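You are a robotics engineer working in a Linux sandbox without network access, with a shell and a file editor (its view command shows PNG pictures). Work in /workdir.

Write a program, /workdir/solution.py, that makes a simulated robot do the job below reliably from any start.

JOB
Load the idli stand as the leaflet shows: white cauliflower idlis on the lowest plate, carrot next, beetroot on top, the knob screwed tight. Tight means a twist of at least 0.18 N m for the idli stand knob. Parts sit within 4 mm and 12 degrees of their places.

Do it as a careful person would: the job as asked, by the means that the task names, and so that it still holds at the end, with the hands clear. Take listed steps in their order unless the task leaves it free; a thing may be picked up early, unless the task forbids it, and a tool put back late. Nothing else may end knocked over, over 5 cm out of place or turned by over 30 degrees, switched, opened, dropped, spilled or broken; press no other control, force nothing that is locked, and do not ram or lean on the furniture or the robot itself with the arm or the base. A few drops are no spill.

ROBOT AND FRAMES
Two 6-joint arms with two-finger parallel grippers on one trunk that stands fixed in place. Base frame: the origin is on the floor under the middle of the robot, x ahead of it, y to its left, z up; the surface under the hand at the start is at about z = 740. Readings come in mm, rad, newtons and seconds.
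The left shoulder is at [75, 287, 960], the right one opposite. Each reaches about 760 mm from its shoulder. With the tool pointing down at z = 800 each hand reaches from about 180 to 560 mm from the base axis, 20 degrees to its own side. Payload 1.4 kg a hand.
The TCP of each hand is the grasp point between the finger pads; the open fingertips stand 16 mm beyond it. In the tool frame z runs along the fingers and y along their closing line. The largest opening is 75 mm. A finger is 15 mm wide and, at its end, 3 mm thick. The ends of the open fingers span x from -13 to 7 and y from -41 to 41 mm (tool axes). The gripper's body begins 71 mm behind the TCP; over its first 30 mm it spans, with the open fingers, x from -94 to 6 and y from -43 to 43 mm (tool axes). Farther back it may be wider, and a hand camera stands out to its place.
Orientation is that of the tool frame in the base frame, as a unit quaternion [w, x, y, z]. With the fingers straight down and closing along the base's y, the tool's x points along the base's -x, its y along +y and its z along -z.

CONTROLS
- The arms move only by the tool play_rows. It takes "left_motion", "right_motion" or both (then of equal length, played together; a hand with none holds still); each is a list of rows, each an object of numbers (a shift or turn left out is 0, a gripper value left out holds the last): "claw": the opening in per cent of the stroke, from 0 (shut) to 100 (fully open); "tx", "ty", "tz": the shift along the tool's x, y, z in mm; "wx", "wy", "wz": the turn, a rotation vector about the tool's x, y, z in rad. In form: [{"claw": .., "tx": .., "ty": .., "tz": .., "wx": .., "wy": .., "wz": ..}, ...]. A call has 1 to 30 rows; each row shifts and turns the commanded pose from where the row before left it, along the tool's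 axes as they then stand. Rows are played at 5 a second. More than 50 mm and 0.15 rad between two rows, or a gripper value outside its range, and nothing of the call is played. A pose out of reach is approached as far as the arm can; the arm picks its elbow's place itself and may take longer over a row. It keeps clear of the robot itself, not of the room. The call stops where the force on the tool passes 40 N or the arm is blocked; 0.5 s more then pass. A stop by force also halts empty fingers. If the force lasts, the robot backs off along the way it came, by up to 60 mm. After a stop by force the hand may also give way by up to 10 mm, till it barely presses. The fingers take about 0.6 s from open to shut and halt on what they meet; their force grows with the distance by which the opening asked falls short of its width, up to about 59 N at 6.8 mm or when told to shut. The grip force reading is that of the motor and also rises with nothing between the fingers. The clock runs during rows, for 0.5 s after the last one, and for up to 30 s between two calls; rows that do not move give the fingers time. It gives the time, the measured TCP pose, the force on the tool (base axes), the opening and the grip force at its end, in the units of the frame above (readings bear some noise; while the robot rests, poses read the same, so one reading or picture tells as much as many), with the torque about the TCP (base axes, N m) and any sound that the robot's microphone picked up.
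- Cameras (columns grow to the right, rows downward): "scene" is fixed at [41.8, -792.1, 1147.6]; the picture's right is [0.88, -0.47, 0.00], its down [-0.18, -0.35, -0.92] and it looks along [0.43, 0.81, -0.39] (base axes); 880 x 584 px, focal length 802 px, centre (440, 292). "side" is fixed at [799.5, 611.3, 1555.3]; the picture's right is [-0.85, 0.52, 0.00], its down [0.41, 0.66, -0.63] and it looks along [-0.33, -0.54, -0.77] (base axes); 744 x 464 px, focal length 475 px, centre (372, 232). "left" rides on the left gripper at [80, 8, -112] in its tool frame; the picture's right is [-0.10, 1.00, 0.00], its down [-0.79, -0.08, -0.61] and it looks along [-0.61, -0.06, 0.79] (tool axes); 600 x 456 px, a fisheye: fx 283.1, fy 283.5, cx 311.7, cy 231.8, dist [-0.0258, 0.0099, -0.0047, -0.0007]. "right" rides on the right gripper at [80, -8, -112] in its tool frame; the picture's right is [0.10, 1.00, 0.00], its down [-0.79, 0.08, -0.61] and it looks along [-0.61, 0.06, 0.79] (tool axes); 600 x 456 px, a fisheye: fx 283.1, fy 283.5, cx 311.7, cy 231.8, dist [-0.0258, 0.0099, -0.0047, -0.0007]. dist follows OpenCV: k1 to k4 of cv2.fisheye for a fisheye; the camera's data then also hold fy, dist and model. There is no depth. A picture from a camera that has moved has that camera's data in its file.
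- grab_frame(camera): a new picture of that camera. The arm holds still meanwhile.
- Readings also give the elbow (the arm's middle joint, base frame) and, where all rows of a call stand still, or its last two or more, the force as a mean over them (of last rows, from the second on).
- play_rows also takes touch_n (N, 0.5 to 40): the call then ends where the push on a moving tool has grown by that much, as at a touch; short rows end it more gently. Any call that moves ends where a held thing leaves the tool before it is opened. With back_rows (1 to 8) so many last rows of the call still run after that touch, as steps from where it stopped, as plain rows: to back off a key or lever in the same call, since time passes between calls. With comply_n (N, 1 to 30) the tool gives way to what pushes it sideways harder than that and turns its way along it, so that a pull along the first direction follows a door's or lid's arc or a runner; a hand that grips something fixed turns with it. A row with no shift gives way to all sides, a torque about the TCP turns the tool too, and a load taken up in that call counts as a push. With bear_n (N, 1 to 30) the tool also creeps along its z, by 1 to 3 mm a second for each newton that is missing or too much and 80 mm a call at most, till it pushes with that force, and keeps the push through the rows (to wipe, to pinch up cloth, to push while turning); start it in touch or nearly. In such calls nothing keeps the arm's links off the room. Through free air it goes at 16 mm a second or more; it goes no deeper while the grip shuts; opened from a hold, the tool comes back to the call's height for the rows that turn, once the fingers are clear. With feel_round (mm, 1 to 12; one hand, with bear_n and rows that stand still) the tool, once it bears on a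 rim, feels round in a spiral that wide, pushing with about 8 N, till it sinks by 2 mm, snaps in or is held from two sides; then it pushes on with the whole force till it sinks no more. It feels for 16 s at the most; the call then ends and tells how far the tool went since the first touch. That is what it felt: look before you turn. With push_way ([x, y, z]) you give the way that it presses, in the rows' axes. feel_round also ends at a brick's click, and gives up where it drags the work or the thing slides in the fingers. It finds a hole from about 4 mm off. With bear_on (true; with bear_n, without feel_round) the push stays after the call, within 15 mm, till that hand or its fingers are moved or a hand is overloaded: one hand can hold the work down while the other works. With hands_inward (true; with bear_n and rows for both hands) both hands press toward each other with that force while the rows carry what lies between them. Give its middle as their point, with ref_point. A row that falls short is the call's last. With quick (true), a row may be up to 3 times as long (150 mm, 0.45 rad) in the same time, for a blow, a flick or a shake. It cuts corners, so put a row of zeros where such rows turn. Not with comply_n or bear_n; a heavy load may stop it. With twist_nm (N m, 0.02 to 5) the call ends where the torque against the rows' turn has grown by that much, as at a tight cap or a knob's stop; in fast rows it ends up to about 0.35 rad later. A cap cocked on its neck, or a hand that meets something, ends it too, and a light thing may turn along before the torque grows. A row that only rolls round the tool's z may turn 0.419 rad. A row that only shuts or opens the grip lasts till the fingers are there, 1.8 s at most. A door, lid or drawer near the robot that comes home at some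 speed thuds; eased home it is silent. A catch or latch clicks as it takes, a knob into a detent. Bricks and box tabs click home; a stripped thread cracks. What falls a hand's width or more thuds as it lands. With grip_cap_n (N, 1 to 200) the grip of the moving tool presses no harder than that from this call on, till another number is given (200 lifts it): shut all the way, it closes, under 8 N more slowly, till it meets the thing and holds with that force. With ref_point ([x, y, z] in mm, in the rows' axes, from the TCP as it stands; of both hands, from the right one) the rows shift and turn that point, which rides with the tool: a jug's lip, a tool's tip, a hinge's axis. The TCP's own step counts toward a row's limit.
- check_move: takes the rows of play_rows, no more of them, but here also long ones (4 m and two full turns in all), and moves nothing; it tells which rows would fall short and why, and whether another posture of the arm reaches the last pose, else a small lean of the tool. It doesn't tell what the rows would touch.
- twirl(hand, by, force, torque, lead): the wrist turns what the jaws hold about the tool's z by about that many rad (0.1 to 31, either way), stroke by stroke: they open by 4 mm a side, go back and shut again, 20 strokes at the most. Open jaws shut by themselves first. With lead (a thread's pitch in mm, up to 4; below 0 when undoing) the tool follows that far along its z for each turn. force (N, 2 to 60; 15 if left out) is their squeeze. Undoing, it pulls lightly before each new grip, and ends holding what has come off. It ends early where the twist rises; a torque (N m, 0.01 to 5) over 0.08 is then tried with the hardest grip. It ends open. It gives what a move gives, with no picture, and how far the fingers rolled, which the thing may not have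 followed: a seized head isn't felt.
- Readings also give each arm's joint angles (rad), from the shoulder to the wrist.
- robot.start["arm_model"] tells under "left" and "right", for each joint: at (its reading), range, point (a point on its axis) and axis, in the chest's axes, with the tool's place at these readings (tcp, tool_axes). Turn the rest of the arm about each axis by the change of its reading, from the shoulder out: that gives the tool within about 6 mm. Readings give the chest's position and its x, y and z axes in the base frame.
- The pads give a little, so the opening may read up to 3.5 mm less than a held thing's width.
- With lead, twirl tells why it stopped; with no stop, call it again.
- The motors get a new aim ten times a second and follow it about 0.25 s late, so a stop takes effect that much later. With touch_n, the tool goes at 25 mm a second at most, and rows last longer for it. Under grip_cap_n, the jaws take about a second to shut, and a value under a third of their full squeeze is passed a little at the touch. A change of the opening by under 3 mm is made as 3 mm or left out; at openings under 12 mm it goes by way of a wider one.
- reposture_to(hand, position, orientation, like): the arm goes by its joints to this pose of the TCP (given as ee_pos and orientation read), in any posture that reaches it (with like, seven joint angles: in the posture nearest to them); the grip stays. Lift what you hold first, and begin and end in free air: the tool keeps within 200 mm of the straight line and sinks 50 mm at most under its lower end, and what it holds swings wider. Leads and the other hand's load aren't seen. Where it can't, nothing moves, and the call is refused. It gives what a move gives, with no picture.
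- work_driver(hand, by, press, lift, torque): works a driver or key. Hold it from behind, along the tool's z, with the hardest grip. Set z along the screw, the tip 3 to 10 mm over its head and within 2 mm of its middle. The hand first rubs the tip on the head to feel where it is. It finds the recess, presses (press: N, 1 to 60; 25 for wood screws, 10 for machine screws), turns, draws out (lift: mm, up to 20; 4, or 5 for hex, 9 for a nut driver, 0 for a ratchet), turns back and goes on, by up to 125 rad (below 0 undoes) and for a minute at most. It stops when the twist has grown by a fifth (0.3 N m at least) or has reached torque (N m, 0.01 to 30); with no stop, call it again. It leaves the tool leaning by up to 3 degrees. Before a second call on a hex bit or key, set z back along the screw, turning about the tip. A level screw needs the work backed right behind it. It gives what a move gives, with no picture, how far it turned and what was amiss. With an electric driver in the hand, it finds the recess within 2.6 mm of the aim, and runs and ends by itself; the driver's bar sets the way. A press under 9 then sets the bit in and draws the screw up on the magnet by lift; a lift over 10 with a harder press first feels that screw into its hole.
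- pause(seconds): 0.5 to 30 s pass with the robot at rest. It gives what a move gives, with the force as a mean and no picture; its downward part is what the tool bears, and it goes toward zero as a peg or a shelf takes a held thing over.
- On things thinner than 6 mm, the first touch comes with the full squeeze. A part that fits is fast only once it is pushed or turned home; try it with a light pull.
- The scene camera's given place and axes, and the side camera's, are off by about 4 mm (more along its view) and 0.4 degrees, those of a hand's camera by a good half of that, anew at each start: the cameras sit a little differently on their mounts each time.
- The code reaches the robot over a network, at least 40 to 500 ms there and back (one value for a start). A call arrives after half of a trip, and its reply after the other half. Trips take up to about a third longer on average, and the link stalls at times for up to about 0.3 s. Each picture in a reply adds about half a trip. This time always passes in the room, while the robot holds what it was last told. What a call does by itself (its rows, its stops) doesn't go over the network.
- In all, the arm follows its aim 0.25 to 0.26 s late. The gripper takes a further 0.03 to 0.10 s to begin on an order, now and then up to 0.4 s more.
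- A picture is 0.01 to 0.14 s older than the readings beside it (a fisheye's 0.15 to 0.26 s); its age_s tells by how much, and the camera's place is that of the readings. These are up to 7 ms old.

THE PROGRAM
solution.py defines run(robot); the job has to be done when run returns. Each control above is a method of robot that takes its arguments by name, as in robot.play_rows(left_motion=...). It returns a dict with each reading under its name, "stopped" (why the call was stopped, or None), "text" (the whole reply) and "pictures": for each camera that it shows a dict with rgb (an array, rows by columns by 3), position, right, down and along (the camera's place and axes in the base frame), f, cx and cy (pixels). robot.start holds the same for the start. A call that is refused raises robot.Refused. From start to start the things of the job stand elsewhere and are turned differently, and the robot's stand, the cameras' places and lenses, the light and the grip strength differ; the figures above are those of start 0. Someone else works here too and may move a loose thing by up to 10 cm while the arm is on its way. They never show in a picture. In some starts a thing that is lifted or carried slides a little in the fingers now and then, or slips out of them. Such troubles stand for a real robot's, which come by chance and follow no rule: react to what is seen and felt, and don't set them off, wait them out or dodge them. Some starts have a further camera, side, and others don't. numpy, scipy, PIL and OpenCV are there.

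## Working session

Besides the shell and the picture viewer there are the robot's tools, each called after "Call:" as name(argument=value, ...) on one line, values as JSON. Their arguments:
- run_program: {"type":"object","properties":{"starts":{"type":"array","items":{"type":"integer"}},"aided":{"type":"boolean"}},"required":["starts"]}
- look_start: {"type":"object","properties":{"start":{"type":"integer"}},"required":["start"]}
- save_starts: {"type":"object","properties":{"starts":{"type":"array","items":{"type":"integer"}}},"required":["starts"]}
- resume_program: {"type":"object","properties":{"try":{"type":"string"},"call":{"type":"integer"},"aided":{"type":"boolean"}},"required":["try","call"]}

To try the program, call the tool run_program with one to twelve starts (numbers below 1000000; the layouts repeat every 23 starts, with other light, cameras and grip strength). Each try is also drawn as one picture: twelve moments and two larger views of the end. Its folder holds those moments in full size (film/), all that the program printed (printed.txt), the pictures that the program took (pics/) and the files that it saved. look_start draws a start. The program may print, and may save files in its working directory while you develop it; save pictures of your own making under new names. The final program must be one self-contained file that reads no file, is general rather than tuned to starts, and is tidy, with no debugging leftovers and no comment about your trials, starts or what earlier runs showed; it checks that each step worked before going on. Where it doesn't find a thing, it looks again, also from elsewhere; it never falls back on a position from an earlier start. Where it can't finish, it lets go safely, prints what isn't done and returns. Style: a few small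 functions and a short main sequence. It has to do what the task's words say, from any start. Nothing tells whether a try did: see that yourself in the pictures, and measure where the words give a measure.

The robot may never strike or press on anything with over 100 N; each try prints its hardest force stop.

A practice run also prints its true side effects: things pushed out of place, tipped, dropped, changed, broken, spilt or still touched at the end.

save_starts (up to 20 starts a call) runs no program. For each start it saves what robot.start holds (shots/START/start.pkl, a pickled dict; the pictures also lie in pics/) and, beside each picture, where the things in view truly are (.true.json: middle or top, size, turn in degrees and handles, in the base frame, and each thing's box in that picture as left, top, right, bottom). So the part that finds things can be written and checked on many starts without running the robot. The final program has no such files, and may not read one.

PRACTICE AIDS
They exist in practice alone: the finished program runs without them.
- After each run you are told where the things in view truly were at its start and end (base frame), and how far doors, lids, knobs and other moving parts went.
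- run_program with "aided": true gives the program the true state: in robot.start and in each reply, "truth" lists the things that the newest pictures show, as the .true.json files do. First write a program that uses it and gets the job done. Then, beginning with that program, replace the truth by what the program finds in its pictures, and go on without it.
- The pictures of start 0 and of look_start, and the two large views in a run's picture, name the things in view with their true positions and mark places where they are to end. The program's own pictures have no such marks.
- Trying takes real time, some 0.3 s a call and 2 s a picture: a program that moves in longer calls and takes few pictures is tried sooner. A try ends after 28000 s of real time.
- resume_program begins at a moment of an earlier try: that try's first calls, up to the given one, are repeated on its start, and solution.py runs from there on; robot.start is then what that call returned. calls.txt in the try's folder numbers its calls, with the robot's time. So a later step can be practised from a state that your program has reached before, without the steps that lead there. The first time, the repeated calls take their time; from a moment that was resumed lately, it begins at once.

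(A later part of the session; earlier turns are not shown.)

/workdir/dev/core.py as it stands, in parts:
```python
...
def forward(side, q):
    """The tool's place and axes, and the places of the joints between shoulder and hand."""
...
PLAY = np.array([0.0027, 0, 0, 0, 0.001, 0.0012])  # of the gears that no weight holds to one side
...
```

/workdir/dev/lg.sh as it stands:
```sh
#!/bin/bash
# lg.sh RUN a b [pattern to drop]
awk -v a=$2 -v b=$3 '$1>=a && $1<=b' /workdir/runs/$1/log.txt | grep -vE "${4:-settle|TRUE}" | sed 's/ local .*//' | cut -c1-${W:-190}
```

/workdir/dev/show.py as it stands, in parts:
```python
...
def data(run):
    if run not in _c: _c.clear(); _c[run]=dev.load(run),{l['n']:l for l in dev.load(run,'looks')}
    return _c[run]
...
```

```bash
cd /workdir && W=230 dev/lg.sh 017_start47 498 560 "settle"; sed -n 1,60p runs/017_start47/log.txt | cut -c1-260; cat dev/show.py
```

```text
 501   look 140 right [324.2  21.5 922.2] ps 3
 501  in cup [-0.3 -0.7  0. ] 0.91 True beetroot
 501 DONE 3 left; t 879.90
 501  grip spacer [626.   64.5 754.9] None inf
 501  grip spacer [626.   64.5 754.9] [left [120. -40. 120.   0.] 0] 5.36
 501   travel right [ 280. -420.  980.] margin 25 height 965 ends [28.48 101.29]
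 504   travel left [626.   64.5 806.4] margin 25 height 0 ends [102.23 38.55]
 506    nudged spacer [ 9.7 11.8 -2. ]
 506   look 141 left [623.9  56.9 807.3] s 3
 506 TROUBLE spacer the spacer is not where it was
 506 TRUE [[stand [328. -23. 825.] -130 0] [space [329. -23. 802.] 164 0] [plate [328. -22. 780.] -129 0] [cauli [377. -18. 784.] -89 1] [cauli [280. -28. 784.] 48 3] [cauli [323.  26. 784.] 33 2] [cauli [333. -71. 784.] -143 2] [
 510   look 142 left [622.7  57.2 850.3] s 3
 510  missing {'plate': 1}
 510   travel left [522.4 107.3 960. ] margin 25 height 0 ends [74.24 155.75]
 512   look 143 left [525.3 110.  958.1] s 3
 512  missing {'plate': 1}
 512   travel left [470. 110. 965.] margin 25 height 0 ends [157.83 130.79]
 514    nudged spacer [-18.4  -9.1   1.1]
 514   look 144 left [468.5 110.2 960.8] s 3
 514  missing {'plate': 1}
 514   travel left [550. 250. 940.] margin 25 height 0 ends [127.18 199.43]
 516   look 145 left [546.2 250.  932.9] s 3
 516  missing {'plate': 1}
 516   travel left [520. 300. 900.] margin 25 height 0 ends [192.38 162.03]
 518   look 146 left [517.6 298.4 898.9] s 3
 518  missing {'plate': 1}
 518   travel left [350.  40. 970.] margin 25 height 0 ends [160.73 59.38]
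 520    nudged knob [-9.7 -0.  -1.3]
 520   look 147 left [357.3  40.7 969. ] Pk 3
 520  grip spacer [625.4  68.2 754.8] None inf
 520  grip spacer [625.4  68.2 754.8] [left [160. -30. 160.   0.] 0] 5.31
 521   travel left [625.4  68.2 806.3] margin 25 height 0 ends [63.49 38.89]
 523    nudged spacer [16.4  9.  -2.6]
 523   look 148 left [624.6  70.8 808.8] s 3
 523 TROUBLE spacer the spacer is not where it was
 523 TRUE [[stand [328. -23. 825.] -130 0] [space [329. -23. 802.] 164 0] [plate [328. -22. 780.] -129 0] [cauli [377. -18. 784.] -89 1] [cauli [280. -28. 784.] 48 3] [cauli [323.  26. 784.] 33 2] [cauli [333. -71. 784.] -143 2] [
 527   look 149 left [623.5  71.9 861. ] s 3
 527  missing {'plate': 1}
 527   travel left [522.4 107.3 960. ] margin 25 height 0 ends [85.98 155.74]
 529    nudged spacer [-7.5 -6.8 -0.3]
 529   look 150 left [518.9 105.5 959.3] sk 3
 529  missing {'plate': 1}
 529   travel left [470. 110. 965.] margin 25 height 0 ends [152.27 130.73]
 531    doubt arm [[-11.2  -6.7   0.5]]
 531   look 151 left [477.2 114.9 965.5] s 3
 531  missing {'plate': 1}
 531   travel left [550. 250. 940.] margin 25 height 0 ends [137.19 199.44]
 533   look 152 left [548.2 248.2 936. ] s 3
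 533  missing {'plate': 1}
 533   travel left [520. 300. 900.] margin 25 height 0 ends [195.43 162.04]
 535   look 153 left [518.3 296.1 902.1] s 3
 535  missing {'plate': 1}
 535   travel left [350.  40. 970.] margin 25 height 0 ends [164.01 59.36]
 537   look 154 left [352.4  36.6 971.3] Pk 3
 537  grip spacer [625.9  68.4 754.8] None inf
 537  grip spacer [625.9  68.4 754.8] [left [160. -30. 160.   0.] 0] 5.27
 538   travel left [625.9  68.4 806.3] margin 25 height 0 ends [62.40 38.89]
 540    nudged spacer [17.5  8.4 -0.7]
 540   look 155 left [630.2  73.8 803.9] s 3
 540 TROUBLE spacer the spacer is not where it was
 540 TRUE [[stand [328. -23. 825.] -130 0] [space [329. -23. 802.] 164 0] [plate [328. -22. 780.] -129 0] [cauli [377. -18. 784.] -89 1] [cauli [280. -28. 784.] 48 3] [cauli [323.  26. 784.] 33 2] [cauli [333. -71. 784.] -143 2] [
 544   look 156 left [630.   74.6 851.5] s 3
 544  missing {'plate': 1}
 544   travel left [537.5 101.2 955.4] margin 25 height 0 ends [76.95 161.45]
 546   look 157 left [537.2 100.7 954. ] s 3
 546  missing {'plate': 1}
 546   travel left [470. 110. 965.] margin 25 height 0 ends [160.07 130.70]
 548    nudged spacer [-24.3 -14.5   2.5]
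 548   look 158 left [472.4 111.9 966.9] s 3
 548  missing {'plate': 1}
 548   travel left [550. 250. 940.] margin 25 height 0 ends [134.19 199.45]
 550   look 159 left [547.5 250.5 935.7] s 3
 550  missing {'plate': 1}
 550   travel left [520. 300. 900.] margin 25 height 0 ends [195.20 162.04]
 552   look 160 left [517.6 298.6 899.2] s 3
 552  missing {'plate': 1}
 552   travel left [350.  40. 970.] margin 25 height 0 ends [160.98 59.36]
 554   look 161 left [351.9  38.7 971.1] kP 3
 554  grip spacer [626.   65.2 754.8] None inf
 554  grip spacer [626.   65.2 754.8] [left [160. -30. 160.   0.] 0] 5.25
 555   travel left [626.   65.2 806.3] margin 25 height 0 ends [62.93 38.90]
 557    nudged spacer [18.9  9.6 -1. ]
 557   look 162 left [629.   67.6 812. ] s 3
 557 TROUBLE spacer the spacer is not where it was
 557 TRUE [[stand [328. -23. 825.] -130 0] [space [329. -23. 802.] 164 0] [plate [328. -22. 780.] -129 0] [cauli [377. -18. 784.] -89 1] [cauli [280. -28. 784.] 48 3] [cauli [323.  26. 784.] 33 2] [cauli [333. -71. 784.] -143 2] [
   3   travel left [350.  40. 970.] margin 25 height 0 ends [27.76 151.59]
   5   look 1 left [347.6  47.8 961.6] PKSISFIIIISSSSSSPP 20 local [-0.   0.2  0.1  0.4 -0.3  0. ]
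   5   travel left [350. 120. 965.] margin 25 height 0 ends [118.75 106.35]
   7    pruned spacer [526.5 -53.1 755. ] 1 True
   7    pruned spacer [618.4  58.7 755. ] 1 True
   7    pruned spacer [526.5 -53.1 755. ] 1 True
   7    pruned spacer [618.5  58.6 755. ] 1 True
   7   look 2 left [347.1 121.4 961.5] kfIssspsiI 18 local [ 0.1  0.5  0.5  1.2 -0.1  0.6]
   7   travel left [400. 250. 950.] margin 25 height 0 ends [107.29 125.74]
   9   look 3 left [400.6 250.8 953.3] pskfpsp 18 local [-0.  -0.2 -0.2 -1.5 -0.   0.7]
   9   travel left [380. 300. 970.] margin 25 height 0 ends [153.65 159.11]
  11    pruned beetroot [ 422.6 -296.9  757.4] 0 True
  11    pruned white [ 496.3 -222.6  757.4] 0 True
  11   look 4 left [378.6 299.5 970. ] kfspppiiiiissisi 16 local [ 0.6 -0.7 -0.5 -0.5  0.4  2.3]
  11   travel left [470. 110. 965.] margin 25 height 0 ends [159.71 47.43]
  13   look 5 left [473.1 109.6 965. ] iifipsissiii 16 local [-0.1  0.6 -0.  -1.8  0.4 -0.6]
  13   travel left [490. 330. 930.] margin 25 height 0 ends [46.51 157.38]
  15   look 6 left [493.8 330.8 935.1] ppfpss 16 local [-0.6  0.3 -0.1  0.3  0.8  0.7]
  15   travel left [330. 340. 890.] margin 25 height 0 ends [162.28 98.84]
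  17   look 7 left [331.  338.8 888.1] ppps 16 local [ 0.3  0.2 -0.2 -1.3 -0.7 -1.9]
  17   travel left [300. 380. 890.] margin 25 height 0 ends [100.43 68.85]
  19   look 8 left [298.8 378.8 888.7] ppp 16 local [ 0.  -0.2 -0.2 -0.2 -1.1  1.1]
  19   travel left [280. 420. 980.] margin 25 height 0 ends [67.97 101.28]
  21   travel right [350. -40. 970.] margin 25 height 0 ends [41.88 135.92]
  23   look 9 right [343.6 -32.  971.1] iiipisfisspkipis 16 local [-0.1 -0.1 -0.  -0.2  0.1  0.5]
  23   travel right [ 350. -120.  965.] margin 25 height 0 ends [144.85 124.00]
  25   look 10 right [ 347.8 -119.5  963.2] issiisifk 16 local [-0.3  0.1  0.1  0.3 -0.  -0.1]
  25   travel right [ 400. -250.  950.] margin 25 height 0 ends [122.18 140.60]
  27   look 11 right [ 396.7 -252.3  948.1] iiiiisfisII 18 local [-0.1  0.   0.1  0.7  1.1 -0.5]
  27   travel right [ 380. -300.  970.] margin 25 height 0 ends [138.14 159.12]
  29   look 12 right [ 378.3 -300.2  970. ] iiisspfiiisiikpI 19 local [-0.3  0.4  0.4  0.   0.   0.8]
  29   travel right [ 470. -110.  965.] margin 25 height 0 ends [159.59 124.39]
  31   look 13 right [ 470.1 -108.9  967. ] issfipipiiskpI 20 local [-1.1 -0.4 -0.2 -0.   0.4  0. ]
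  31   travel right [ 490. -330.  930.] margin 25 height 0 ends [124.15 112.58]
  33   look 14 right [ 490.8 -332.7  928.1] isiiiiiiisiiifI 21 local [-0.7  0.1  0.  -0.3  2.  -0.6]
  33   travel right [ 330. -340.  890.] margin 25 height 0 ends [144.87 98.86]
  35   look 15 right [ 328.6 -337.8  888. ] iiiii 21 local [ 0.2 -0.1 -0.2 -1.3 -1.   0.5]
  35   travel right [ 300. -380.  890.] margin 25 height 0 ends [97.66 30.66]
  37   look 16 right [ 299.6 -378.   889.5] iiiiiiiiiiii 21 local [ 0.3 -0.3 -0.1  0.8  0.2  0.2]
  37 MAP [[beetroot [ 430.9 -295.6] 9] [carrot [ 430.4 -220.8] 9] [white [ 429.9 -145.9] 10] [knob [376.3 104.7] 8] [spacer [367.6 -22.1] 8] [spacer [297.6 133.5] 5] [white [ 504.3 -220.2] 10] [plate [367.8 259.6] 10] [foot [483.3  53.2] 12] [carrot [ 504.6 -2
  37 site [320. -24. 740.] [[415.42 420] [379.18 375]]
  37  grip spacer [367.6 -22.1 754.6] [right [270.   0. 270.   0.] 0] 3.96
  38   travel right [367.6 -22.1 806.1] margin 25 height 0 ends [32.25 41.47]
  40   look 17 right [367.6 -19.4 807.2] sfss 21 local [-0.1  0.1  0.1  0.   0.5  1.4]
  41    settle [0.4 0.7 2.9] [ 0.2 -0.3  0.2]
  42    settle [-1.  -0.6 -2. ] [-0.3  0.2 -0. ]
  43    settle [-1.1 -0.8 -2.3] [-0.2  0.1 -0. ]
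  44    settle [-1.8 -1.6 -2.1] [-0.4  0.3  0.2]
  45    settle [-0.6 -0.  -1.7] [-0.  -0.  -0.3]
  46  gripped spacer 20.40 [ 0.8  1.4 -0.3]
  48    held [-1.7  0.9 -0. ] 0.88
  48   look 18 right [367.2 -22.5 801.2] sfs 20 local [ 0.1  0.4  0.3  0.1 -0.2  0.4]
  48   travel right [ 332.  -192.3  806.2] margin 25 height 0 ends [38.22 63.37]
  50    held [ 0.9 -0.   0. ] 0.81
  50   look 19 right [ 331.4 -191.7  806.2] iiiiisif 20 local [-0.1 -0.  -0.2 -0.4 -1.2 -0.3]
  52  set down spacer [-3.6 -1.8 -0.2] [-0.3  0.6 -0.2]
  56   look 20 right [ 329.7 -192.6  799.8] iiisisif 21 local [-0.6 -0.2 -0.3 -1.9 -0.6 -0.8]
  56  grip foot [483.8  53.1 742.7] [right [220. -35. 230.   0.] 0] 3.14
  57   travel right [483.8  53.1 935.2] margin 25 height 965 ends [34.98 16.99]
  59   look 21 right [483.1  52.  936.7] skfsppp 21 local [-1.1  0.1 -0.1 -0.6  1.9  0.8]
"""show.py RUN n1 n2 a-b ...: the pictures of these calls with the map drawn in."""
import os; os.environ['OMP_NUM_THREADS']=os.environ['OPENBLAS_NUM_THREADS']='1'
import sys; sys.path.insert(0,'/workdir/dev')
import dev; from core import *; from sheet import sheet
_c={}
def data(run):
    if run not in _c: _c.clear(); _c[run]=dev.load(run),{l['n']:l for l in dev.load(run,'looks')}
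    return _c[run]
def picture(run,n):
    L,K=data(run); e=L[n]; p=dict(e['r']['pictures'][e['kw']['camera']]); p['rgb']=cv2.imdecode(p['rgb'],1); return p
def view(run,n):
    L,K=data(run); l=K[n]; t,R=l['mount']
    v=View(picture(run,n),(t+PAD,R),l['gap'],None if l['hull'] is None else l['hull']+PAD); v.t,v.R=l['t'],l['R']; return v,l
def drawn(run,n):
    L,K=data(run)
    if n not in K: return picture(run,n)['rgb']
    v,l=view(run,n); m=v.lens['rgb'].copy()
    for name,kind,c,seen,k in l['things']:
        if apart(c,v.t)<3*(v.t[2]-740) and kind in SHAPES:
            P=v.project(v.outline(kind,c))
            for p in P[::2]: cv2.circle(m,tuple(np.int32(p*16)),10,(255,0,0) if seen else (0,0,255),-1,cv2.LINE_AA,4)
    return m
def numbers(run,args):
    L,K=data(run); out=[]
    for a in args:
        a,b=map(int,(a.split('-')*2)[:2]); out+=[n for n in range(a,min(b+1,len(L))) if L[n]['name']=='grab_frame']
    return out
if __name__=='__main__':
    ims=[];lab=[];args=sys.argv[1:]
    while args:
        run='/workdir/runs/'+args.pop(0); ns=[]
        while args and '_' not in args[0]: ns.append(args.pop(0))
        for n in numbers(run,ns): ims.append(drawn(run,n)); lab.append(run.split('start')[1]+':'+str(n))
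    cols=1 if len(ims)==1 else 2 if len(ims)<=4 else 3 if len(ims)<=9 else 4
    sheet(ims,'/workdir/tmp/a.png',cols,lab,(600,456) if cols<4 else (450,342))
```

```bash
cd /workdir && python3 dev/show.py 017_start47 505 509 511 513 519 522 526 528 530
```

```text
(no output)
```

View /workdir/tmp/a.png

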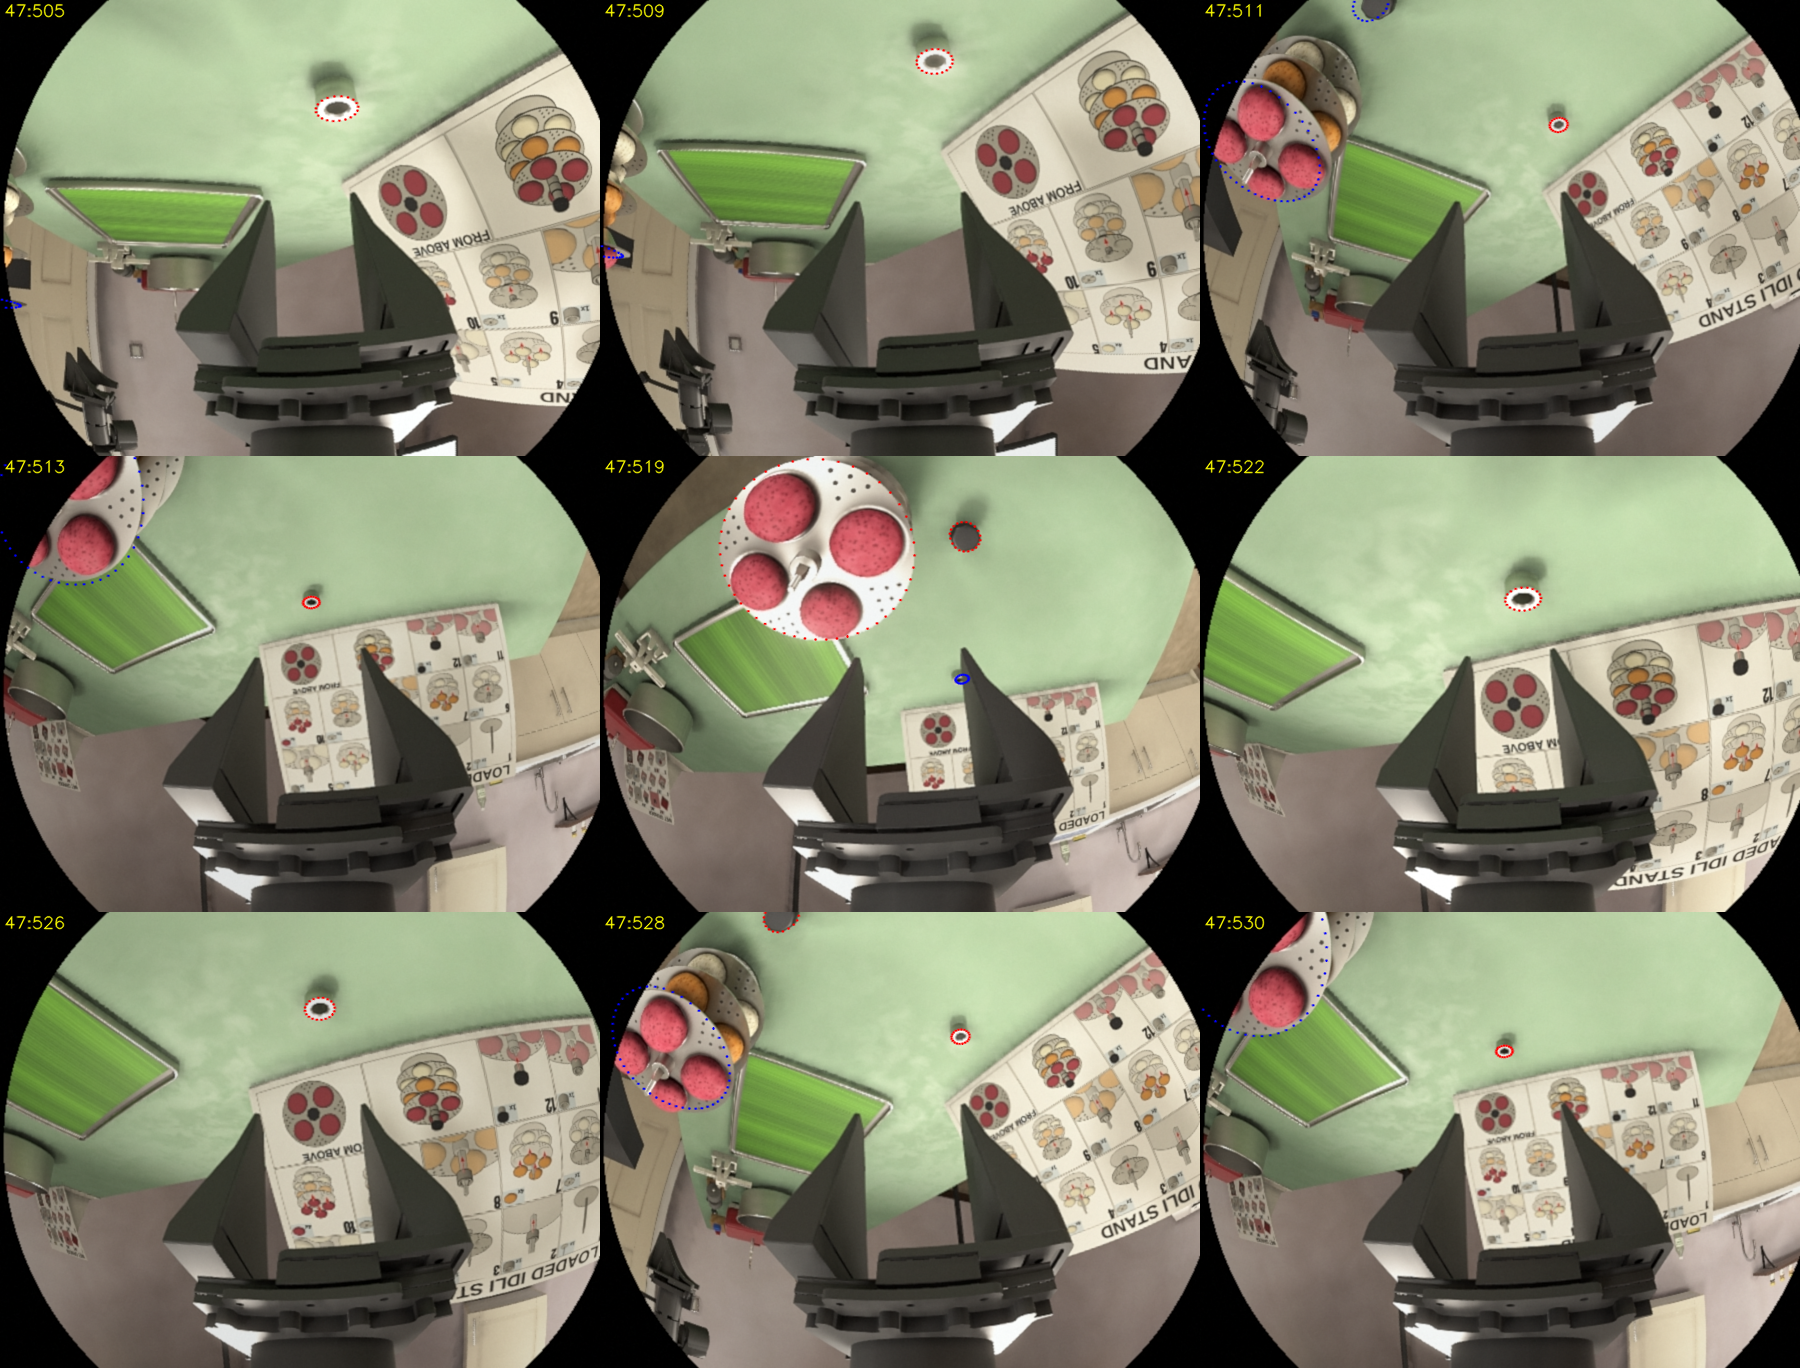

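```bash
cd /workdir && cat tmp/maperr.py; grep -E "look .* left|nudged|doubt|TROUBLE" runs/017_start47/log.txt | awk '$1<520' | cut -c1-170
```

```text
import sys; sys.path.insert(0,'/workdir/dev')
from show import *
run='/workdir/runs/'+sys.argv[1]; L,K=data(run); a=int(sys.argv[2]); b=int(sys.argv[3])
for n,l in K.items():
    if a<=n<=b:
        tr=L[n]['r'].get('truth'); tr=tr['things'] if isinstance(tr,dict) else tr
        out=[]
        for name,kind,c,seen,k in l['things']:
            if seen:
                T=[t for t in tr or [] if {'foot':'stand','idli':'idli'}.get(kind,kind) in t['name'] and (kind in('foot','plate','spacer','knob') or ' plate' not in t['name'])]
                d=min([np.array(t['centre'])[:2]-c[:2] for t in T],key=np.linalg.norm,default=np.array([99,99]))
                if np.linalg.norm(d)<60: out.append(f'{kind[0]}{k}({d[0]:.0f},{d[1]:.0f})')
        print(n,l['arm'][0],l['pose'][0].round(),np.round(l['q'],2).tolist(),' '.join(out[:8]))
   5   look 1 left [347.6  47.8 961.6] PKSISFIIIISSSSSSPP 20 local [-0.   0.2  0.1  0.4 -0.3  0. ]
   7   look 2 left [347.1 121.4 961.5] kfIssspsiI 18 local [ 0.1  0.5  0.5  1.2 -0.1  0.6]
   9   look 3 left [400.6 250.8 953.3] pskfpsp 18 local [-0.  -0.2 -0.2 -1.5 -0.   0.7]
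  11   look 4 left [378.6 299.5 970. ] kfspppiiiiissisi 16 local [ 0.6 -0.7 -0.5 -0.5  0.4  2.3]
  13   look 5 left [473.1 109.6 965. ] iifipsissiii 16 local [-0.1  0.6 -0.  -1.8  0.4 -0.6]
  15   look 6 left [493.8 330.8 935.1] ppfpss 16 local [-0.6  0.3 -0.1  0.3  0.8  0.7]
  17   look 7 left [331.  338.8 888.1] ppps 16 local [ 0.3  0.2 -0.2 -1.3 -0.7 -1.9]
  19   look 8 left [298.8 378.8 888.7] ppp 16 local [ 0.  -0.2 -0.2 -0.2 -1.1  1.1]
  61 TROUBLE foot the fingers did not close squarely on the foot
  70   look 23 left [483.9  48.6 938.1] iiikssfiiiiis 21 local [ 1.1 -0.4 -0.2  0.3 -0.9  1.3]
  74   look 24 left [486.2  53.7 930.4] iiksisii 20 local [ 1.5  0.2  0.  -1.9 -1.   1.9]
  76   look 25 left [317.9 -26.3 910.9] siiiiiii 20 local [ 1.9  0.4  0.3  1.4 -3.2 -1.5]
  82   look 26 left [322.  -26.6 909.1] fiiiiiisi 21 local [ 1.   0.7  0.2  0.4 -0.1 -0.4]
  86   look 27 left [299.3 131.7 805.4] sfkss 21 local [ 0.8 -0.6 -0.4 -0.2 -0.4 -1.8]
  90   look 28 left [297.6 133.7 804.5] fkss 20 local [0.3 0.3 0.4 2.3 1.9 1.4]
  92   look 29 left [323.5 -26.2 944.7] fiiiiiiisppsiiii 20 local [ 0.  -0.8 -0.1  1.4  1.7  0.3]
  94   look 30 left [323.6 -26.2 924.8] fiiiiiipisipsiii 20 local [-0.6 -1.  -0.   1.5  3.4 -0.5]
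 103   look 31 left [321.1 -27.1 933.8] iifisiiiiiiippi 20 local [-1.3 -0.2  0.4 -0.3  2.8 -0.1]
 106   look 32 left [366.3 257.1 817.8] ppp 20 local [ 0.6  0.7  0.6  1.7 -1.1  0.6]
 111   look 33 left [368.5 258.4 819.8] pp 19 local [ 0.3  0.5  0.3  0.8 -0.4  1.3]
 113   look 34 left [325.5 -31.9 959.4] iiiiiiiiii 19 local [ 0.   0.1 -0.2 -0.1  0.5  0.8]
 115   look 35 left [322.8 -29.1 944.2] iiiiiiiiii 19 local [ 0.5  0.1 -0.1  0.5 -0.7 -0.4]
 124   look 36 left [323.3 -26.6 932.1] Psiiiiiiiiisii 19 local [-0.   0.8  0.1 -0.1  1.2  0.1]
 221    nudged plate [11.5 10.2 -0.8]
 221   look 61 left [569.1 275.2 824.1] p 14 local [ 0.  -0.1 -0.1 -0.  -0.2 -0. ]
 221 TROUBLE plate the plate is not where it was
 225    nudged knob [16.1  6.  -1.8]
 225   look 62 left [567.8 274.1 870.1] pk 14 local [ 0.6  0.7  0.7  4.  -0.7  0.6]
 227    nudged plate [-12.1 -10.9   0.5]
 227   look 63 left [549.6 251.7 938. ] ssip 14 local [-0.2  0.3  0.3  1.9  0.7 -1.4]
 229   look 64 left [514.1 295.  900.9] pps 14 local [  5.2   0.7   2.   17.1 -10.7 -11.3]
 231   look 65 left [493.7 334.3 929.7] ppss 14 local [-0.2  1.1  0.3 -0.6  1.8  0.9]
 233   look 66 left [530.1 399.7 898. ] pps 14 local [-0.3  0.4 -0.1 -1.2  1.4  1.4]
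 235    nudged knob [-15.9  -7.4   0. ]
 235   look 67 left [398.6 251.  949.9] pssk 14 local [-1.2 -0.  -0.4 -2.5  2.2  3.9]
 237   look 68 left [519.7 100.1 958.8] iiiss 14 local [ 12.1   0.6   1.3  10.5 -12.5  -5.6]
 239   look 69 left [381.5 306.1 968.9] pkpPssiii 14 local [ 1.   1.1  0.5 -0.6  2.4  4.6]
 242    nudged plate [11.5 10.5 -1.2]
 242   look 70 left [566.4 276.  818.2] p 14 local [ 0.1 -0.6 -0.3  0.1 -0.7  0.5]
 242 TROUBLE plate the plate is not where it was
 246    nudged knob [14.6  5.4 -1.4]
 246   look 71 left [564.4 275.5 862.2] pk 14 local [0.1 0.5 0.5 2.8 0.9 0.9]
 248    nudged plate [-13.4 -11.9   0. ]
 248   look 72 left [548.9 250.4 937. ] ssip 14 local [-1.2  0.2 -0.1 -1.2  2.1  0.7]
 250   look 73 left [513.1 292.6 901.3] pps 14 local [ 4.6  0.5  1.9 17.2 -9.4 -9.7]
 252   look 74 left [493.9 335.6 929.8] ppss 14 local [-0.   0.4 -0.3 -1.9  0.4  0.1]
 254   look 75 left [530.5 401.2 901.2] pps 14 local [-0.8  0.3 -0.2 -1.4  2.   1.2]
 256    nudged knob [-16.1  -7.5   0.1]
 256   look 76 left [398.  251.6 950. ] pssk 14 local [-1.4 -0.2 -0.6 -3.9  1.8  3.8]
 258   look 77 left [516.9 101.8 958.5] ssiii 14 local [11.3  0.5  1.   8.5 -9.8 -6.7]
 260   look 78 left [382.1 306.9 969.6] pkpPssiii 14 local [ 0.9  0.3 -0.3 -1.4  3.1  5.5]
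 263    doubt arm [[10.5  9.3 -1.3]]
 263   look 79 left [556.6 265.9 820.7] p 14 local [ 2.3  0.2  0.4  2.6 -3.   0.3]
 267   look 80 left [565.1 276.1 813.3] p 13 local [ 2.1  0.3  0.3  1.  -3.9 -1.7]
 270   look 81 left [333.6 -27.4 957.2] isiiiiiii 13 local [-2.8 -0.5 -1.  -6.3  4.9  3.5]
 272   look 82 left [322.6 -24.9 942.4] siiiiiii 13 local [-3.1 -0.3 -0.7 -5.6  3.6  4.2]
 282   look 83 left [323.5 -26.7 933.3] isiiiikPii 13 local [-4.1 -0.4 -0.7 -7.9  5.3  3.1]
 363    nudged knob [14.8  9.  -1.5]
 363   look 103 left [517.1 -60.1 807.7] iisk 9 local [ 12.8   0.8   2.1  16.  -19.6  -5.5]
 368   look 104 left [530.8 -46.3 795.9] ik 8 local [ 12.2   1.9   2.6  15.2 -15.5  -6.1]
 370   look 105 left [346.4 -23.4 941.9] pii 8 local [ -8.2  -1.1  -2.9 -18.4  18.9   5.3]
 372   look 106 left [324.4 -28.2 926.8] iiipp 8 local [ -7.7  -0.1  -2.7 -18.7  17.3   3.1]
 382   look 107 left [322.4 -27.9 931.7] iippii 8 local [ -7.7   0.5  -2.6 -19.9  16.7   4.1]
 385   look 108 left [469.5 429.3 826.6] p 8 local [ -4.4  -2.   -3.  -13.8   5.9   1.5]
 390   look 109 left [468.6 428.6 815.5]  7 local [ -3.8  -1.7  -2.6 -12.    5.2   1.3]
 392   look 110 left [326.3 -28.7 958.9] iii 7 local [ -4.5  -0.1  -1.6 -11.9  13.4   4.1]
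 394   look 111 left [325.2 -29.2 945.8] iiii 7 local [ -4.2  -0.1  -2.2 -14.9  12.2   3.5]
 402   look 112 left [325.6 -28.  933.6] Piiii 7 local [ -4.9  -0.   -2.1 -13.1  13.5   4.2]
 506    nudged spacer [ 9.7 11.8 -2. ]
 506   look 141 left [623.9  56.9 807.3] s 3 local [-0.3 -0.4 -0.4 -1.2  0.7  0.1]
 506 TROUBLE spacer the spacer is not where it was
 510   look 142 left [622.7  57.2 850.3] s 3 local [-0.3  0.2  0.2  2.1  0.8  1.3]
 512   look 143 left [525.3 110.  958.1] s 3 local [-2.5 -0.6 -0.7 -4.1  8.5  1.5]
 514    nudged spacer [-18.4  -9.1   1.1]
 514   look 144 left [468.5 110.2 960.8] s 3 local [-0.8 -0.2 -0.2 -1.4  2.8  0.5]
 516   look 145 left [546.2 250.  932.9] s 3 local [-0.6 -0.2 -0.2 -1.3  1.6  1. ]
 518   look 146 left [517.6 298.4 898.9] s 3 local [ 2.8  0.3  0.7  6.  -3.6 -9.4]
```

```bash
cd /workdir && cat > tmp/q47.py <<'E'
import sys; sys.path.insert(0,'/workdir/dev')
from show import *
run='/workdir/runs/'+sys.argv[1]; L,K=data(run); side=sys.argv[2]
np.set_printoptions(precision=2,suppress=True,linewidth=200)
for n,l in K.items():
    if l['arm']==side and n<int(sys.argv[3]):
        r=L[n]['r']; p,R,_=forward(1 if side=='left' else -1,l['q'])
        e=l['e'][:27] if side=='left' else l['e'][27:]
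        print(n,l['pose'][0].round(),l['q'],'fk',(p-r[side+'_ee_pos']).round(1),'play',np.round(l['play']/np.maximum(PLAY,1e-9))[[0,4,5]],'loc',(e[6:12]*1e3).round(),'off',(e[:6]*1e3).round())
E
python3 tmp/q47.py 017_start47 left 530
```

```text
Traceback (most recent call last):
  File "/workdir/tmp/q47.py", line 9, in <module>
    print(n,l['pose'][0].round(),l['q'],'fk',(p-r[side+'_ee_pos']).round(1),'play',np.round(l['play']/np.maximum(PLAY,1e-9))[[0,4,5]],'loc',(e[6:12]*1e3).round(),'off',(e[:6]*1e3).round())
                                                ~^^^^^^^^^^^^^^^^
KeyError: 'left_ee_pos'
```

```bash
cd /workdir && sed -i "s/r=L\[n\]\['r'\]/r=[x['r'] for x in L[:n+1] if side+'_ee_pos' in x['r']][-1]/" tmp/q47.py && python3 tmp/q47.py 017_start47 left 530
```

```text
4 [348.  48. 962.] [0.72 0.45 1.25 1.26 1.67 0.54] fk [ 0.2  0.2 -0. ] play [1. 1. 1.] loc [-0.  0.  0.  0. -0.  0.] off [ -1.  16.   5.  80. -27.   6.]
6 [347. 121. 962.] [0.32 0.2  1.64 1.22 1.38 1.45] fk [0.2 0.2 0.3] play [-1. -1.  1.] loc [ 0.  1.  1.  1. -0.  1.] off [ -0.  13.   7.  85. -13.  13.]
8 [401. 251. 953.] [-0.16  0.33  1.58  1.25  1.26  1.2 ] fk [ 0.  -0.3  0.5] play [-1. -1. -1.] loc [-0. -0. -0. -2. -0.  1.] off [  2.  10.   7.  88. -18.  16.]
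10 [379. 300. 970.] [-0.02  0.13  1.64  1.1   1.58 -0.03] fk [-0.2 -0.1 -0.3] play [ 1.  1. -1.] loc [ 1. -1. -1. -1.  0.  2.] off [  3.   4.   7.  92. -20.  18.]
12 [473. 110. 965.] [0.45 0.4  1.34 0.86 1.66 0.15] fk [-0.1 -0.6  0.7] play [1. 1. 1.] loc [-0.  1. -0. -2.  0. -1.] off [  3.   4.   6.  93. -21.  15.]
14 [494. 331. 935.] [-0.09  0.4   1.46  0.82  1.55 -0.1 ] fk [ 0.6  0.1 -0. ] play [-1. -1. -1.] loc [-1.  0. -0.  0.  1.  1.] off [  3.   4.   5.  95. -20.  16.]
16 [331. 339. 888.] [ 0.2   0.16  2.07  0.96  1.91 -1.19] fk [ 0.   0.  -0.2] play [ 1.  1. -1.] loc [ 0.  0. -0. -1. -1. -2.] off [  3.   4.   2.  98. -21.  15.]
18 [299. 379. 889.] [-0.65  0.28  1.93  1.11  1.36  0.7 ] fk [-0.2 -0.2 -0.2] play [-1. -1.  1.] loc [ 0. -0. -0. -0. -1.  1.] off [  3.   3.   2.  99. -22.  16.]
69 [484.  49. 938.] [ 0.43  0.59  1.19  0.96  1.04 -1.08] fk [-0.3  0.  -0.4] play [ 1. -1. -1.] loc [ 1. -0. -0.  0. -1.  1.] off [  0.   4.  -1. 102. -23.  16.]
73 [486.  54. 930.] [ 0.42  0.59  1.21  0.94  1.04 -1.08] fk [-0.1  0.3  0. ] play [-0.  1.  1.] loc [ 1.  0.  0. -2. -1.  2.] off [ -0.  -1.  -6. 105. -22.  17.]
75 [318. -26. 911.] [ 0.77  0.46  1.48  1.04  0.96 -1.51] fk [ 0.1 -0.1 -0.1] play [ 1. -1. -1.] loc [ 2.  0.  0.  1. -3. -2.] off [  0.  -1.  -8. 107. -22.  16.]
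81 [322. -27. 909.] [ 0.77  0.46  1.49  1.02  0.97 -1.5 ] fk [ 0.   0.  -0.6] play [-0.  1. -1.] loc [ 1.  1.  0.  0. -0. -0.] off [ -0.  -0.  -8. 106. -22.  16.]
85 [299. 132. 805.] [0.27 0.44 2.13 0.67 1.19 1.09] fk [-0.2 -0.1 -0.2] play [ 1. -1.  1.] loc [ 1. -1. -0. -0. -0. -2.] off [ -0.   0.  -6. 103. -21.  16.]
89 [298. 134. 804.] [0.26 0.44 2.14 0.67 1.19 1.09] fk [ 0.3 -0.4  0.1] play [-1.  1.  1.] loc [0. 0. 0. 2. 2. 1.] off [  0.  -0.  -7. 104. -21.  16.]
91 [323. -26. 945.] [0.64 0.48 1.43 1.14 1.14 1.49] fk [-0.2  0.2 -0. ] play [ 1. -1.  1.] loc [ 0. -1. -0.  1.  2.  0.] off [  1.  -1.  -7. 105. -21.  17.]
93 [324. -26. 925.] [0.64 0.5  1.48 1.08 1.14 1.5 ] fk [-0.1  0.  -0.2] play [1. 1. 1.] loc [-1. -1. -0.  1.  3. -1.] off [  1.  -1.  -7. 105. -21.  17.]
102 [321. -27. 934.] [0.64 0.49 1.46 1.1  1.14 1.49] fk [-0.1  0.  -0.1] play [-1.  1. -1.] loc [-1. -0.  0. -0.  3. -0.] off [  1.  -1.  -6. 105. -21.  17.]
105 [366. 257. 818.] [-0.27  0.21  2.38  0.41  1.16  1.64] fk [ 0.  -0.1 -0.1] play [-1.  1.  1.] loc [ 1.  1.  1.  2. -1.  1.] off [  1.  -1.  -6. 106. -21.  17.]
110 [369. 258. 820.] [-0.27  0.21  2.38  0.41  1.15  1.64] fk [-0.2 -0.2  0.1] play [-1.  1. -0.] loc [ 0.  1.  0.  1. -0.  1.] off [  1.  -1.  -6. 106. -21.  17.]
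112 [325. -32. 959.] [0.66 0.34 1.58 0.99 1.16 1.79] fk [-0.1  0.1  0. ] play [1. 1. 1.] loc [ 0.  0. -0. -0.  1.  1.] off [  1.  -1.  -6. 106. -21.  17.]
114 [323. -29. 944.] [0.65 0.34 1.64 0.95 1.16 1.78] fk [ 0.3 -0.1 -0.2] play [-1. -1. -1.] loc [ 1.  0. -0.  0. -1. -0.] off [  1.  -1.  -6. 106. -21.  17.]
123 [323. -27. 932.] [0.65 0.35 1.67 0.92 1.16 1.78] fk [-0.4 -0.1 -0.1] play [-1.  0. -1.] loc [-0.  1.  0. -0.  1.  0.] off [  1.  -1.  -6. 106. -21.  17.]
220 [569. 275. 824.] [-0.16  1.02  0.96  1.1   1.24  1.39] fk [-0. -0. -0.] play [ 1. -1.  1.] loc [ 0. -0. -0. -0. -0. -0.] off [  1.  -0.  -6. 107. -21.  17.]
224 [568. 274. 870.] [-0.16  1.    0.81  1.27  1.24  1.39] fk [ 0.1 -0.1  0.2] play [ 0. -1.  1.] loc [ 1.  1.  1.  4. -1.  1.] off [  1.  -0.  -7. 108. -21.  17.]
226 [550. 252. 938.] [0.11 0.45 1.42 0.65 1.64 0.09] fk [0.5 0.3 0.2] play [ 1.  1. -1.] loc [-0.  0.  0.  2.  1. -1.] off [  1.  -1.  -7. 108. -21.  16.]
228 [514. 295. 901.] [-0.09  0.8   0.96  1.28  1.58  0.94] fk [-0.2  0.4  0.1] play [-1. -1.  1.] loc [  5.   1.   2.  17. -11. -11.] off [  1.  -1.  -8. 111. -21.  15.]
230 [494. 334. 930.] [-0.09  0.38  1.51  0.79  1.57 -0.08] fk [ 0.1  0.2 -0. ] play [-1. -1. -1.] loc [-0.  1.  0. -1.  2.  1.] off [  1.  -1.  -8. 110. -21.  16.]
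232 [530. 400. 898.] [-0.25  0.5   1.48  0.62  1.49 -0.24] fk [-0.  -0.2  0.2] play [-1. -1. -1.] loc [-0.  0. -0. -1.  1.  1.] off [  1.  -1.  -8. 110. -21.  16.]
234 [399. 251. 950.] [-0.15  0.3   1.64  1.22  1.26  1.21] fk [ 0.3 -0.2  0.5] play [ 1. -1.  1.] loc [-1. -0. -0. -3.  2.  4.] off [  1.  -0.  -8. 110. -21.  16.]
236 [520. 100. 959.] [ 0.39  0.74  0.81  1.16  1.42 -0.48] fk [ 0.4  0.2 -0.8] play [ 1.  1. -1.] loc [ 12.   1.   1.  10. -12.  -6.] off [  2.  -1.  -9. 112. -22.  17.]
238 [382. 306. 969.] [-0.03  0.1   1.68  1.07  1.59 -0.03] fk [ 0.  -0.1  0.5] play [-1.  1.  1.] loc [ 1.  1.  0. -1.  2.  5.] off [  3.   0.  -9. 110. -21.  17.]
241 [566. 276. 818.] [-0.17  1.04  0.94  1.11  1.24  1.38] fk [ 0.1  0.4 -0.2] play [-1. -1.  1.] loc [ 0. -1. -0.  0. -1.  1.] off [  3.   1.  -9. 110. -21.  17.]
245 [564. 276. 862.] [-0.17  1.03  0.79  1.29  1.24  1.38] fk [-0.4 -0.3 -0.1] play [-0. -1.  1.] loc [0. 1. 0. 3. 1. 1.] off [  3.   0.  -9. 111. -21.  17.]
247 [549. 250. 937.] [0.12 0.45 1.42 0.65 1.65 0.09] fk [-0.2 -0.1 -0.4] play [ 1.  1. -1.] loc [-1.  0. -0. -1.  2.  1.] off [  3.   0.  -9. 111. -21.  17.]
249 [513. 293. 901.] [-0.09  0.79  0.97  1.26  1.59  0.95] fk [0.5 0.2 0.2] play [-1. -1.  1.] loc [  5.   1.   2.  17.  -9. -10.] off [  3.   0. -10. 113. -22.  16.]
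251 [494. 336. 930.] [-0.09  0.37  1.52  0.78  1.57 -0.08] fk [-0.4 -0.1 -0.7] play [ 0. -1. -1.] loc [-0.  0. -0. -2.  0.  0.] off [  3.   0. -10. 113. -22.  17.]
253 [531. 401. 901.] [-0.25  0.5   1.46  0.64  1.49 -0.24] fk [0.1 0.5 0.4] play [-1. -1. -1.] loc [-1.  0. -0. -1.  2.  1.] off [  3.   0. -10. 113. -22.  17.]
255 [398. 252. 950.] [-0.16  0.29  1.65  1.22  1.26  1.21] fk [-0.1 -0.1  0.2] play [ 1. -1.  1.] loc [-1. -0. -1. -4.  2.  4.] off [  3.   0. -10. 113. -22.  17.]
257 [517. 102. 959.] [ 0.39  0.73  0.84  1.15  1.42 -0.48] fk [ 0.1  0.5 -0.1] play [ 1.  1. -1.] loc [ 11.   1.   1.   9. -10.  -7.] off [  4.   0. -11. 114. -22.  17.]
259 [382. 307. 970.] [-0.03  0.1   1.68  1.07  1.59 -0.02] fk [ 0.1 -0.1 -0.5] play [-1.  1.  1.] loc [ 1.  0. -0. -1.  3.  6.] off [  4.   1. -11. 113. -22.  18.]
262 [557. 266. 821.] [-0.16  1.04  0.94  1.12  1.24  1.38] fk [-0.2 -0.5 -0.4] play [-1. -1.  1.] loc [ 2.  0.  0.  3. -3.  0.] off [  6.   2. -10. 134. -35.  16.]
266 [565. 276. 813.] [-0.18  1.07  0.91  1.1   1.26  1.38] fk [-0.3 -0.3  0.2] play [-1.  1. -0.] loc [ 2.  0.  0.  1. -4. -2.] off [  6.   2. -10. 129. -38.   7.]
269 [334. -27. 957.] [ 1.15  0.47  1.36  1.18  1.93 -1.66] fk [ 0.1  0.  -0.1] play [ 1.  1. -1.] loc [-3. -1. -1. -6.  5.  4.] off [  4.   1. -10. 127. -26.  13.]
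271 [323. -25. 942.] [ 1.17  0.45  1.44  1.13  1.91 -1.66] fk [-0.2 -0.   0.2] play [ 1. -1. -0.] loc [-3. -0. -1. -6.  4.  4.] off [  3.   1. -10. 128. -28.  13.]
281 [323. -27. 933.] [ 1.17  0.47  1.45  1.11  1.91 -1.66] fk [-0.1 -0.2 -0.3] play [-1.  1. -1.] loc [-4. -0. -1. -8.  5.  3.] off [  3.   0. -10. 127. -29.  13.]
362 [517. -60. 808.] [0.46 1.21 0.7  0.97 1.17 1.87] fk [-0.3 -0.   0.1] play [ 1. -1.  1.] loc [ 13.   1.   2.  16. -20.  -5.] off [  7.   2. -11. 129. -36.   9.]
367 [531. -46. 796.] [0.43 1.23 0.68 0.96 1.2  1.87] fk [ 0.2 -0.6  0.6] play [-1.  1. -1.] loc [ 12.   2.   3.  15. -15.  -6.] off [  8.   2. -12. 128. -35.   8.]
369 [346. -23. 942.] [0.62 0.51 1.39 1.12 1.18 1.5 ] fk [-0.6 -0.4  0.3] play [ 1. -1. -1.] loc [ -8.  -1.  -3. -18.  19.   5.] off [  8.   4. -12. 122. -29.  12.]
371 [324. -28. 927.] [0.65 0.51 1.46 1.09 1.14 1.49] fk [-0.   0.1 -0.3] play [ 1. -1. -1.] loc [ -8.  -0.  -3. -19.  17.   3.] off [  8.   5. -12. 123. -29.  12.]
381 [322. -28. 932.] [0.65 0.5  1.46 1.1  1.14 1.5 ] fk [-0.1 -0.5  0.2] play [-1. -1. -1.] loc [ -8.   0.  -3. -20.  17.   4.] off [  8.   6. -12. 123. -29.  12.]
384 [469. 429. 827.] [-0.55  0.88  1.23  1.12  1.29  0.98] fk [ 0.2  0.4 -0.1] play [-1.  1. -1.] loc [ -4.  -2.  -3. -14.   6.   1.] off [  9.   6. -14. 120. -30.  15.]
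389 [469. 429. 815.] [-0.54  0.9   1.23  1.1   1.3   0.99] fk [-0.3  0.1 -0.4] play [1. 1. 1.] loc [ -4.  -2.  -3. -12.   5.   1.] off [  9.   6. -14. 120. -30.  15.]
391 [326. -29. 959.] [0.69 0.35 1.52 1.06 1.25 1.81] fk [-0.  -0.4  0.2] play [1. 1. 1.] loc [ -5.  -0.  -2. -12.  13.   4.] off [  8.   6. -14. 119. -27.  16.]
393 [325. -29. 946.] [0.68 0.36 1.57 1.01 1.24 1.8 ] fk [ 0.3  0.4 -0.6] play [-1. -1. -1.] loc [ -4.  -0.  -2. -15.  12.   3.] off [  8.   7. -14. 119. -27.  15.]
401 [326. -28. 934.] [0.68 0.37 1.6  0.98 1.24 1.79] fk [-0.3 -0.3 -0.5] play [-1. -1. -1.] loc [ -5.  -0.  -2. -13.  14.   4.] off [  8.   7. -14. 119. -27.  15.]
505 [624.  57. 807.] [ 0.33  1.04  0.96  0.46  1.14 -0.61] fk [0.5 0.1 0.7] play [ 1. -1. -1.] loc [-0. -0. -0. -1.  1.  0.] off [  6.   9. -17. 116. -27.  15.]
509 [623.  57. 850.] [ 0.32  1.03  0.81  0.64  1.14 -0.62] fk [-0.1 -0.2 -0.2] play [-1. -1. -1.] loc [-0.  0.  0.  2.  1.  1.] off [  6.   9. -17. 117. -27.  15.]
511 [525. 110. 958.] [ 0.38  0.74  0.82  1.15  1.43 -0.47] fk [ 0.  -0.2  0.3] play [1. 1. 1.] loc [-3. -1. -1. -4.  8.  1.] off [  7.   9. -17. 115. -26.  16.]
513 [469. 110. 961.] [0.46 0.37 1.41 0.83 1.66 0.17] fk [-0.  -0.1 -0.1] play [1. 1. 1.] loc [-1. -0. -0. -1.  3.  0.] off [  7.   9. -17. 115. -26.  16.]
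515 [546. 250. 933.] [0.11 0.45 1.43 0.64 1.65 0.08] fk [ 0.1  0.1 -0.1] play [-1. -1. -1.] loc [-1. -0. -0. -1.  2.  1.] off [  7.  10. -17. 115. -26.  17.]
517 [518. 298. 899.] [-0.09  0.81  0.95  1.27  1.59  0.95] fk [-0.1  0.  -0.2] play [-1. -1.  1.] loc [ 3.  0.  1.  6. -4. -9.] off [  6.   9. -17. 117. -26.  15.]
519 [357.  41. 969.] [0.74 0.37 1.35 1.13 1.71 0.55] fk [-0.5 -0.1 -0.2] play [ 1.  1. -1.] loc [ -1.  -0.  -1. -10.   3.   2.] off [  6.   9. -17. 114. -25.  16.]
522 [625.  71. 809.] [0.39 1.09 0.81 0.61 1.61 0.03] fk [-0.3 -0.2  0. ] play [-1. -1. -1.] loc [-0. -0. -1. -3.  1.  0.] off [  6.   9. -17. 114. -25.  16.]
526 [624.  72. 861.] [0.39 1.1  0.59 0.82 1.6  0.02] fk [-0.2 -0.5 -0.5] play [-1. -1. -1.] loc [ 1.  0.  0.  1. -3.  2.] off [  6.   9. -17. 115. -25.  16.]
528 [519. 106. 959.] [ 0.38  0.75  0.81  1.16  1.43 -0.48] fk [0.5 0.3 0.3] play [-1. -1. -1.] loc [ 3. -0.  1. 10. -9.  9.] off [  6.   8. -17. 118. -26.  16.]
```

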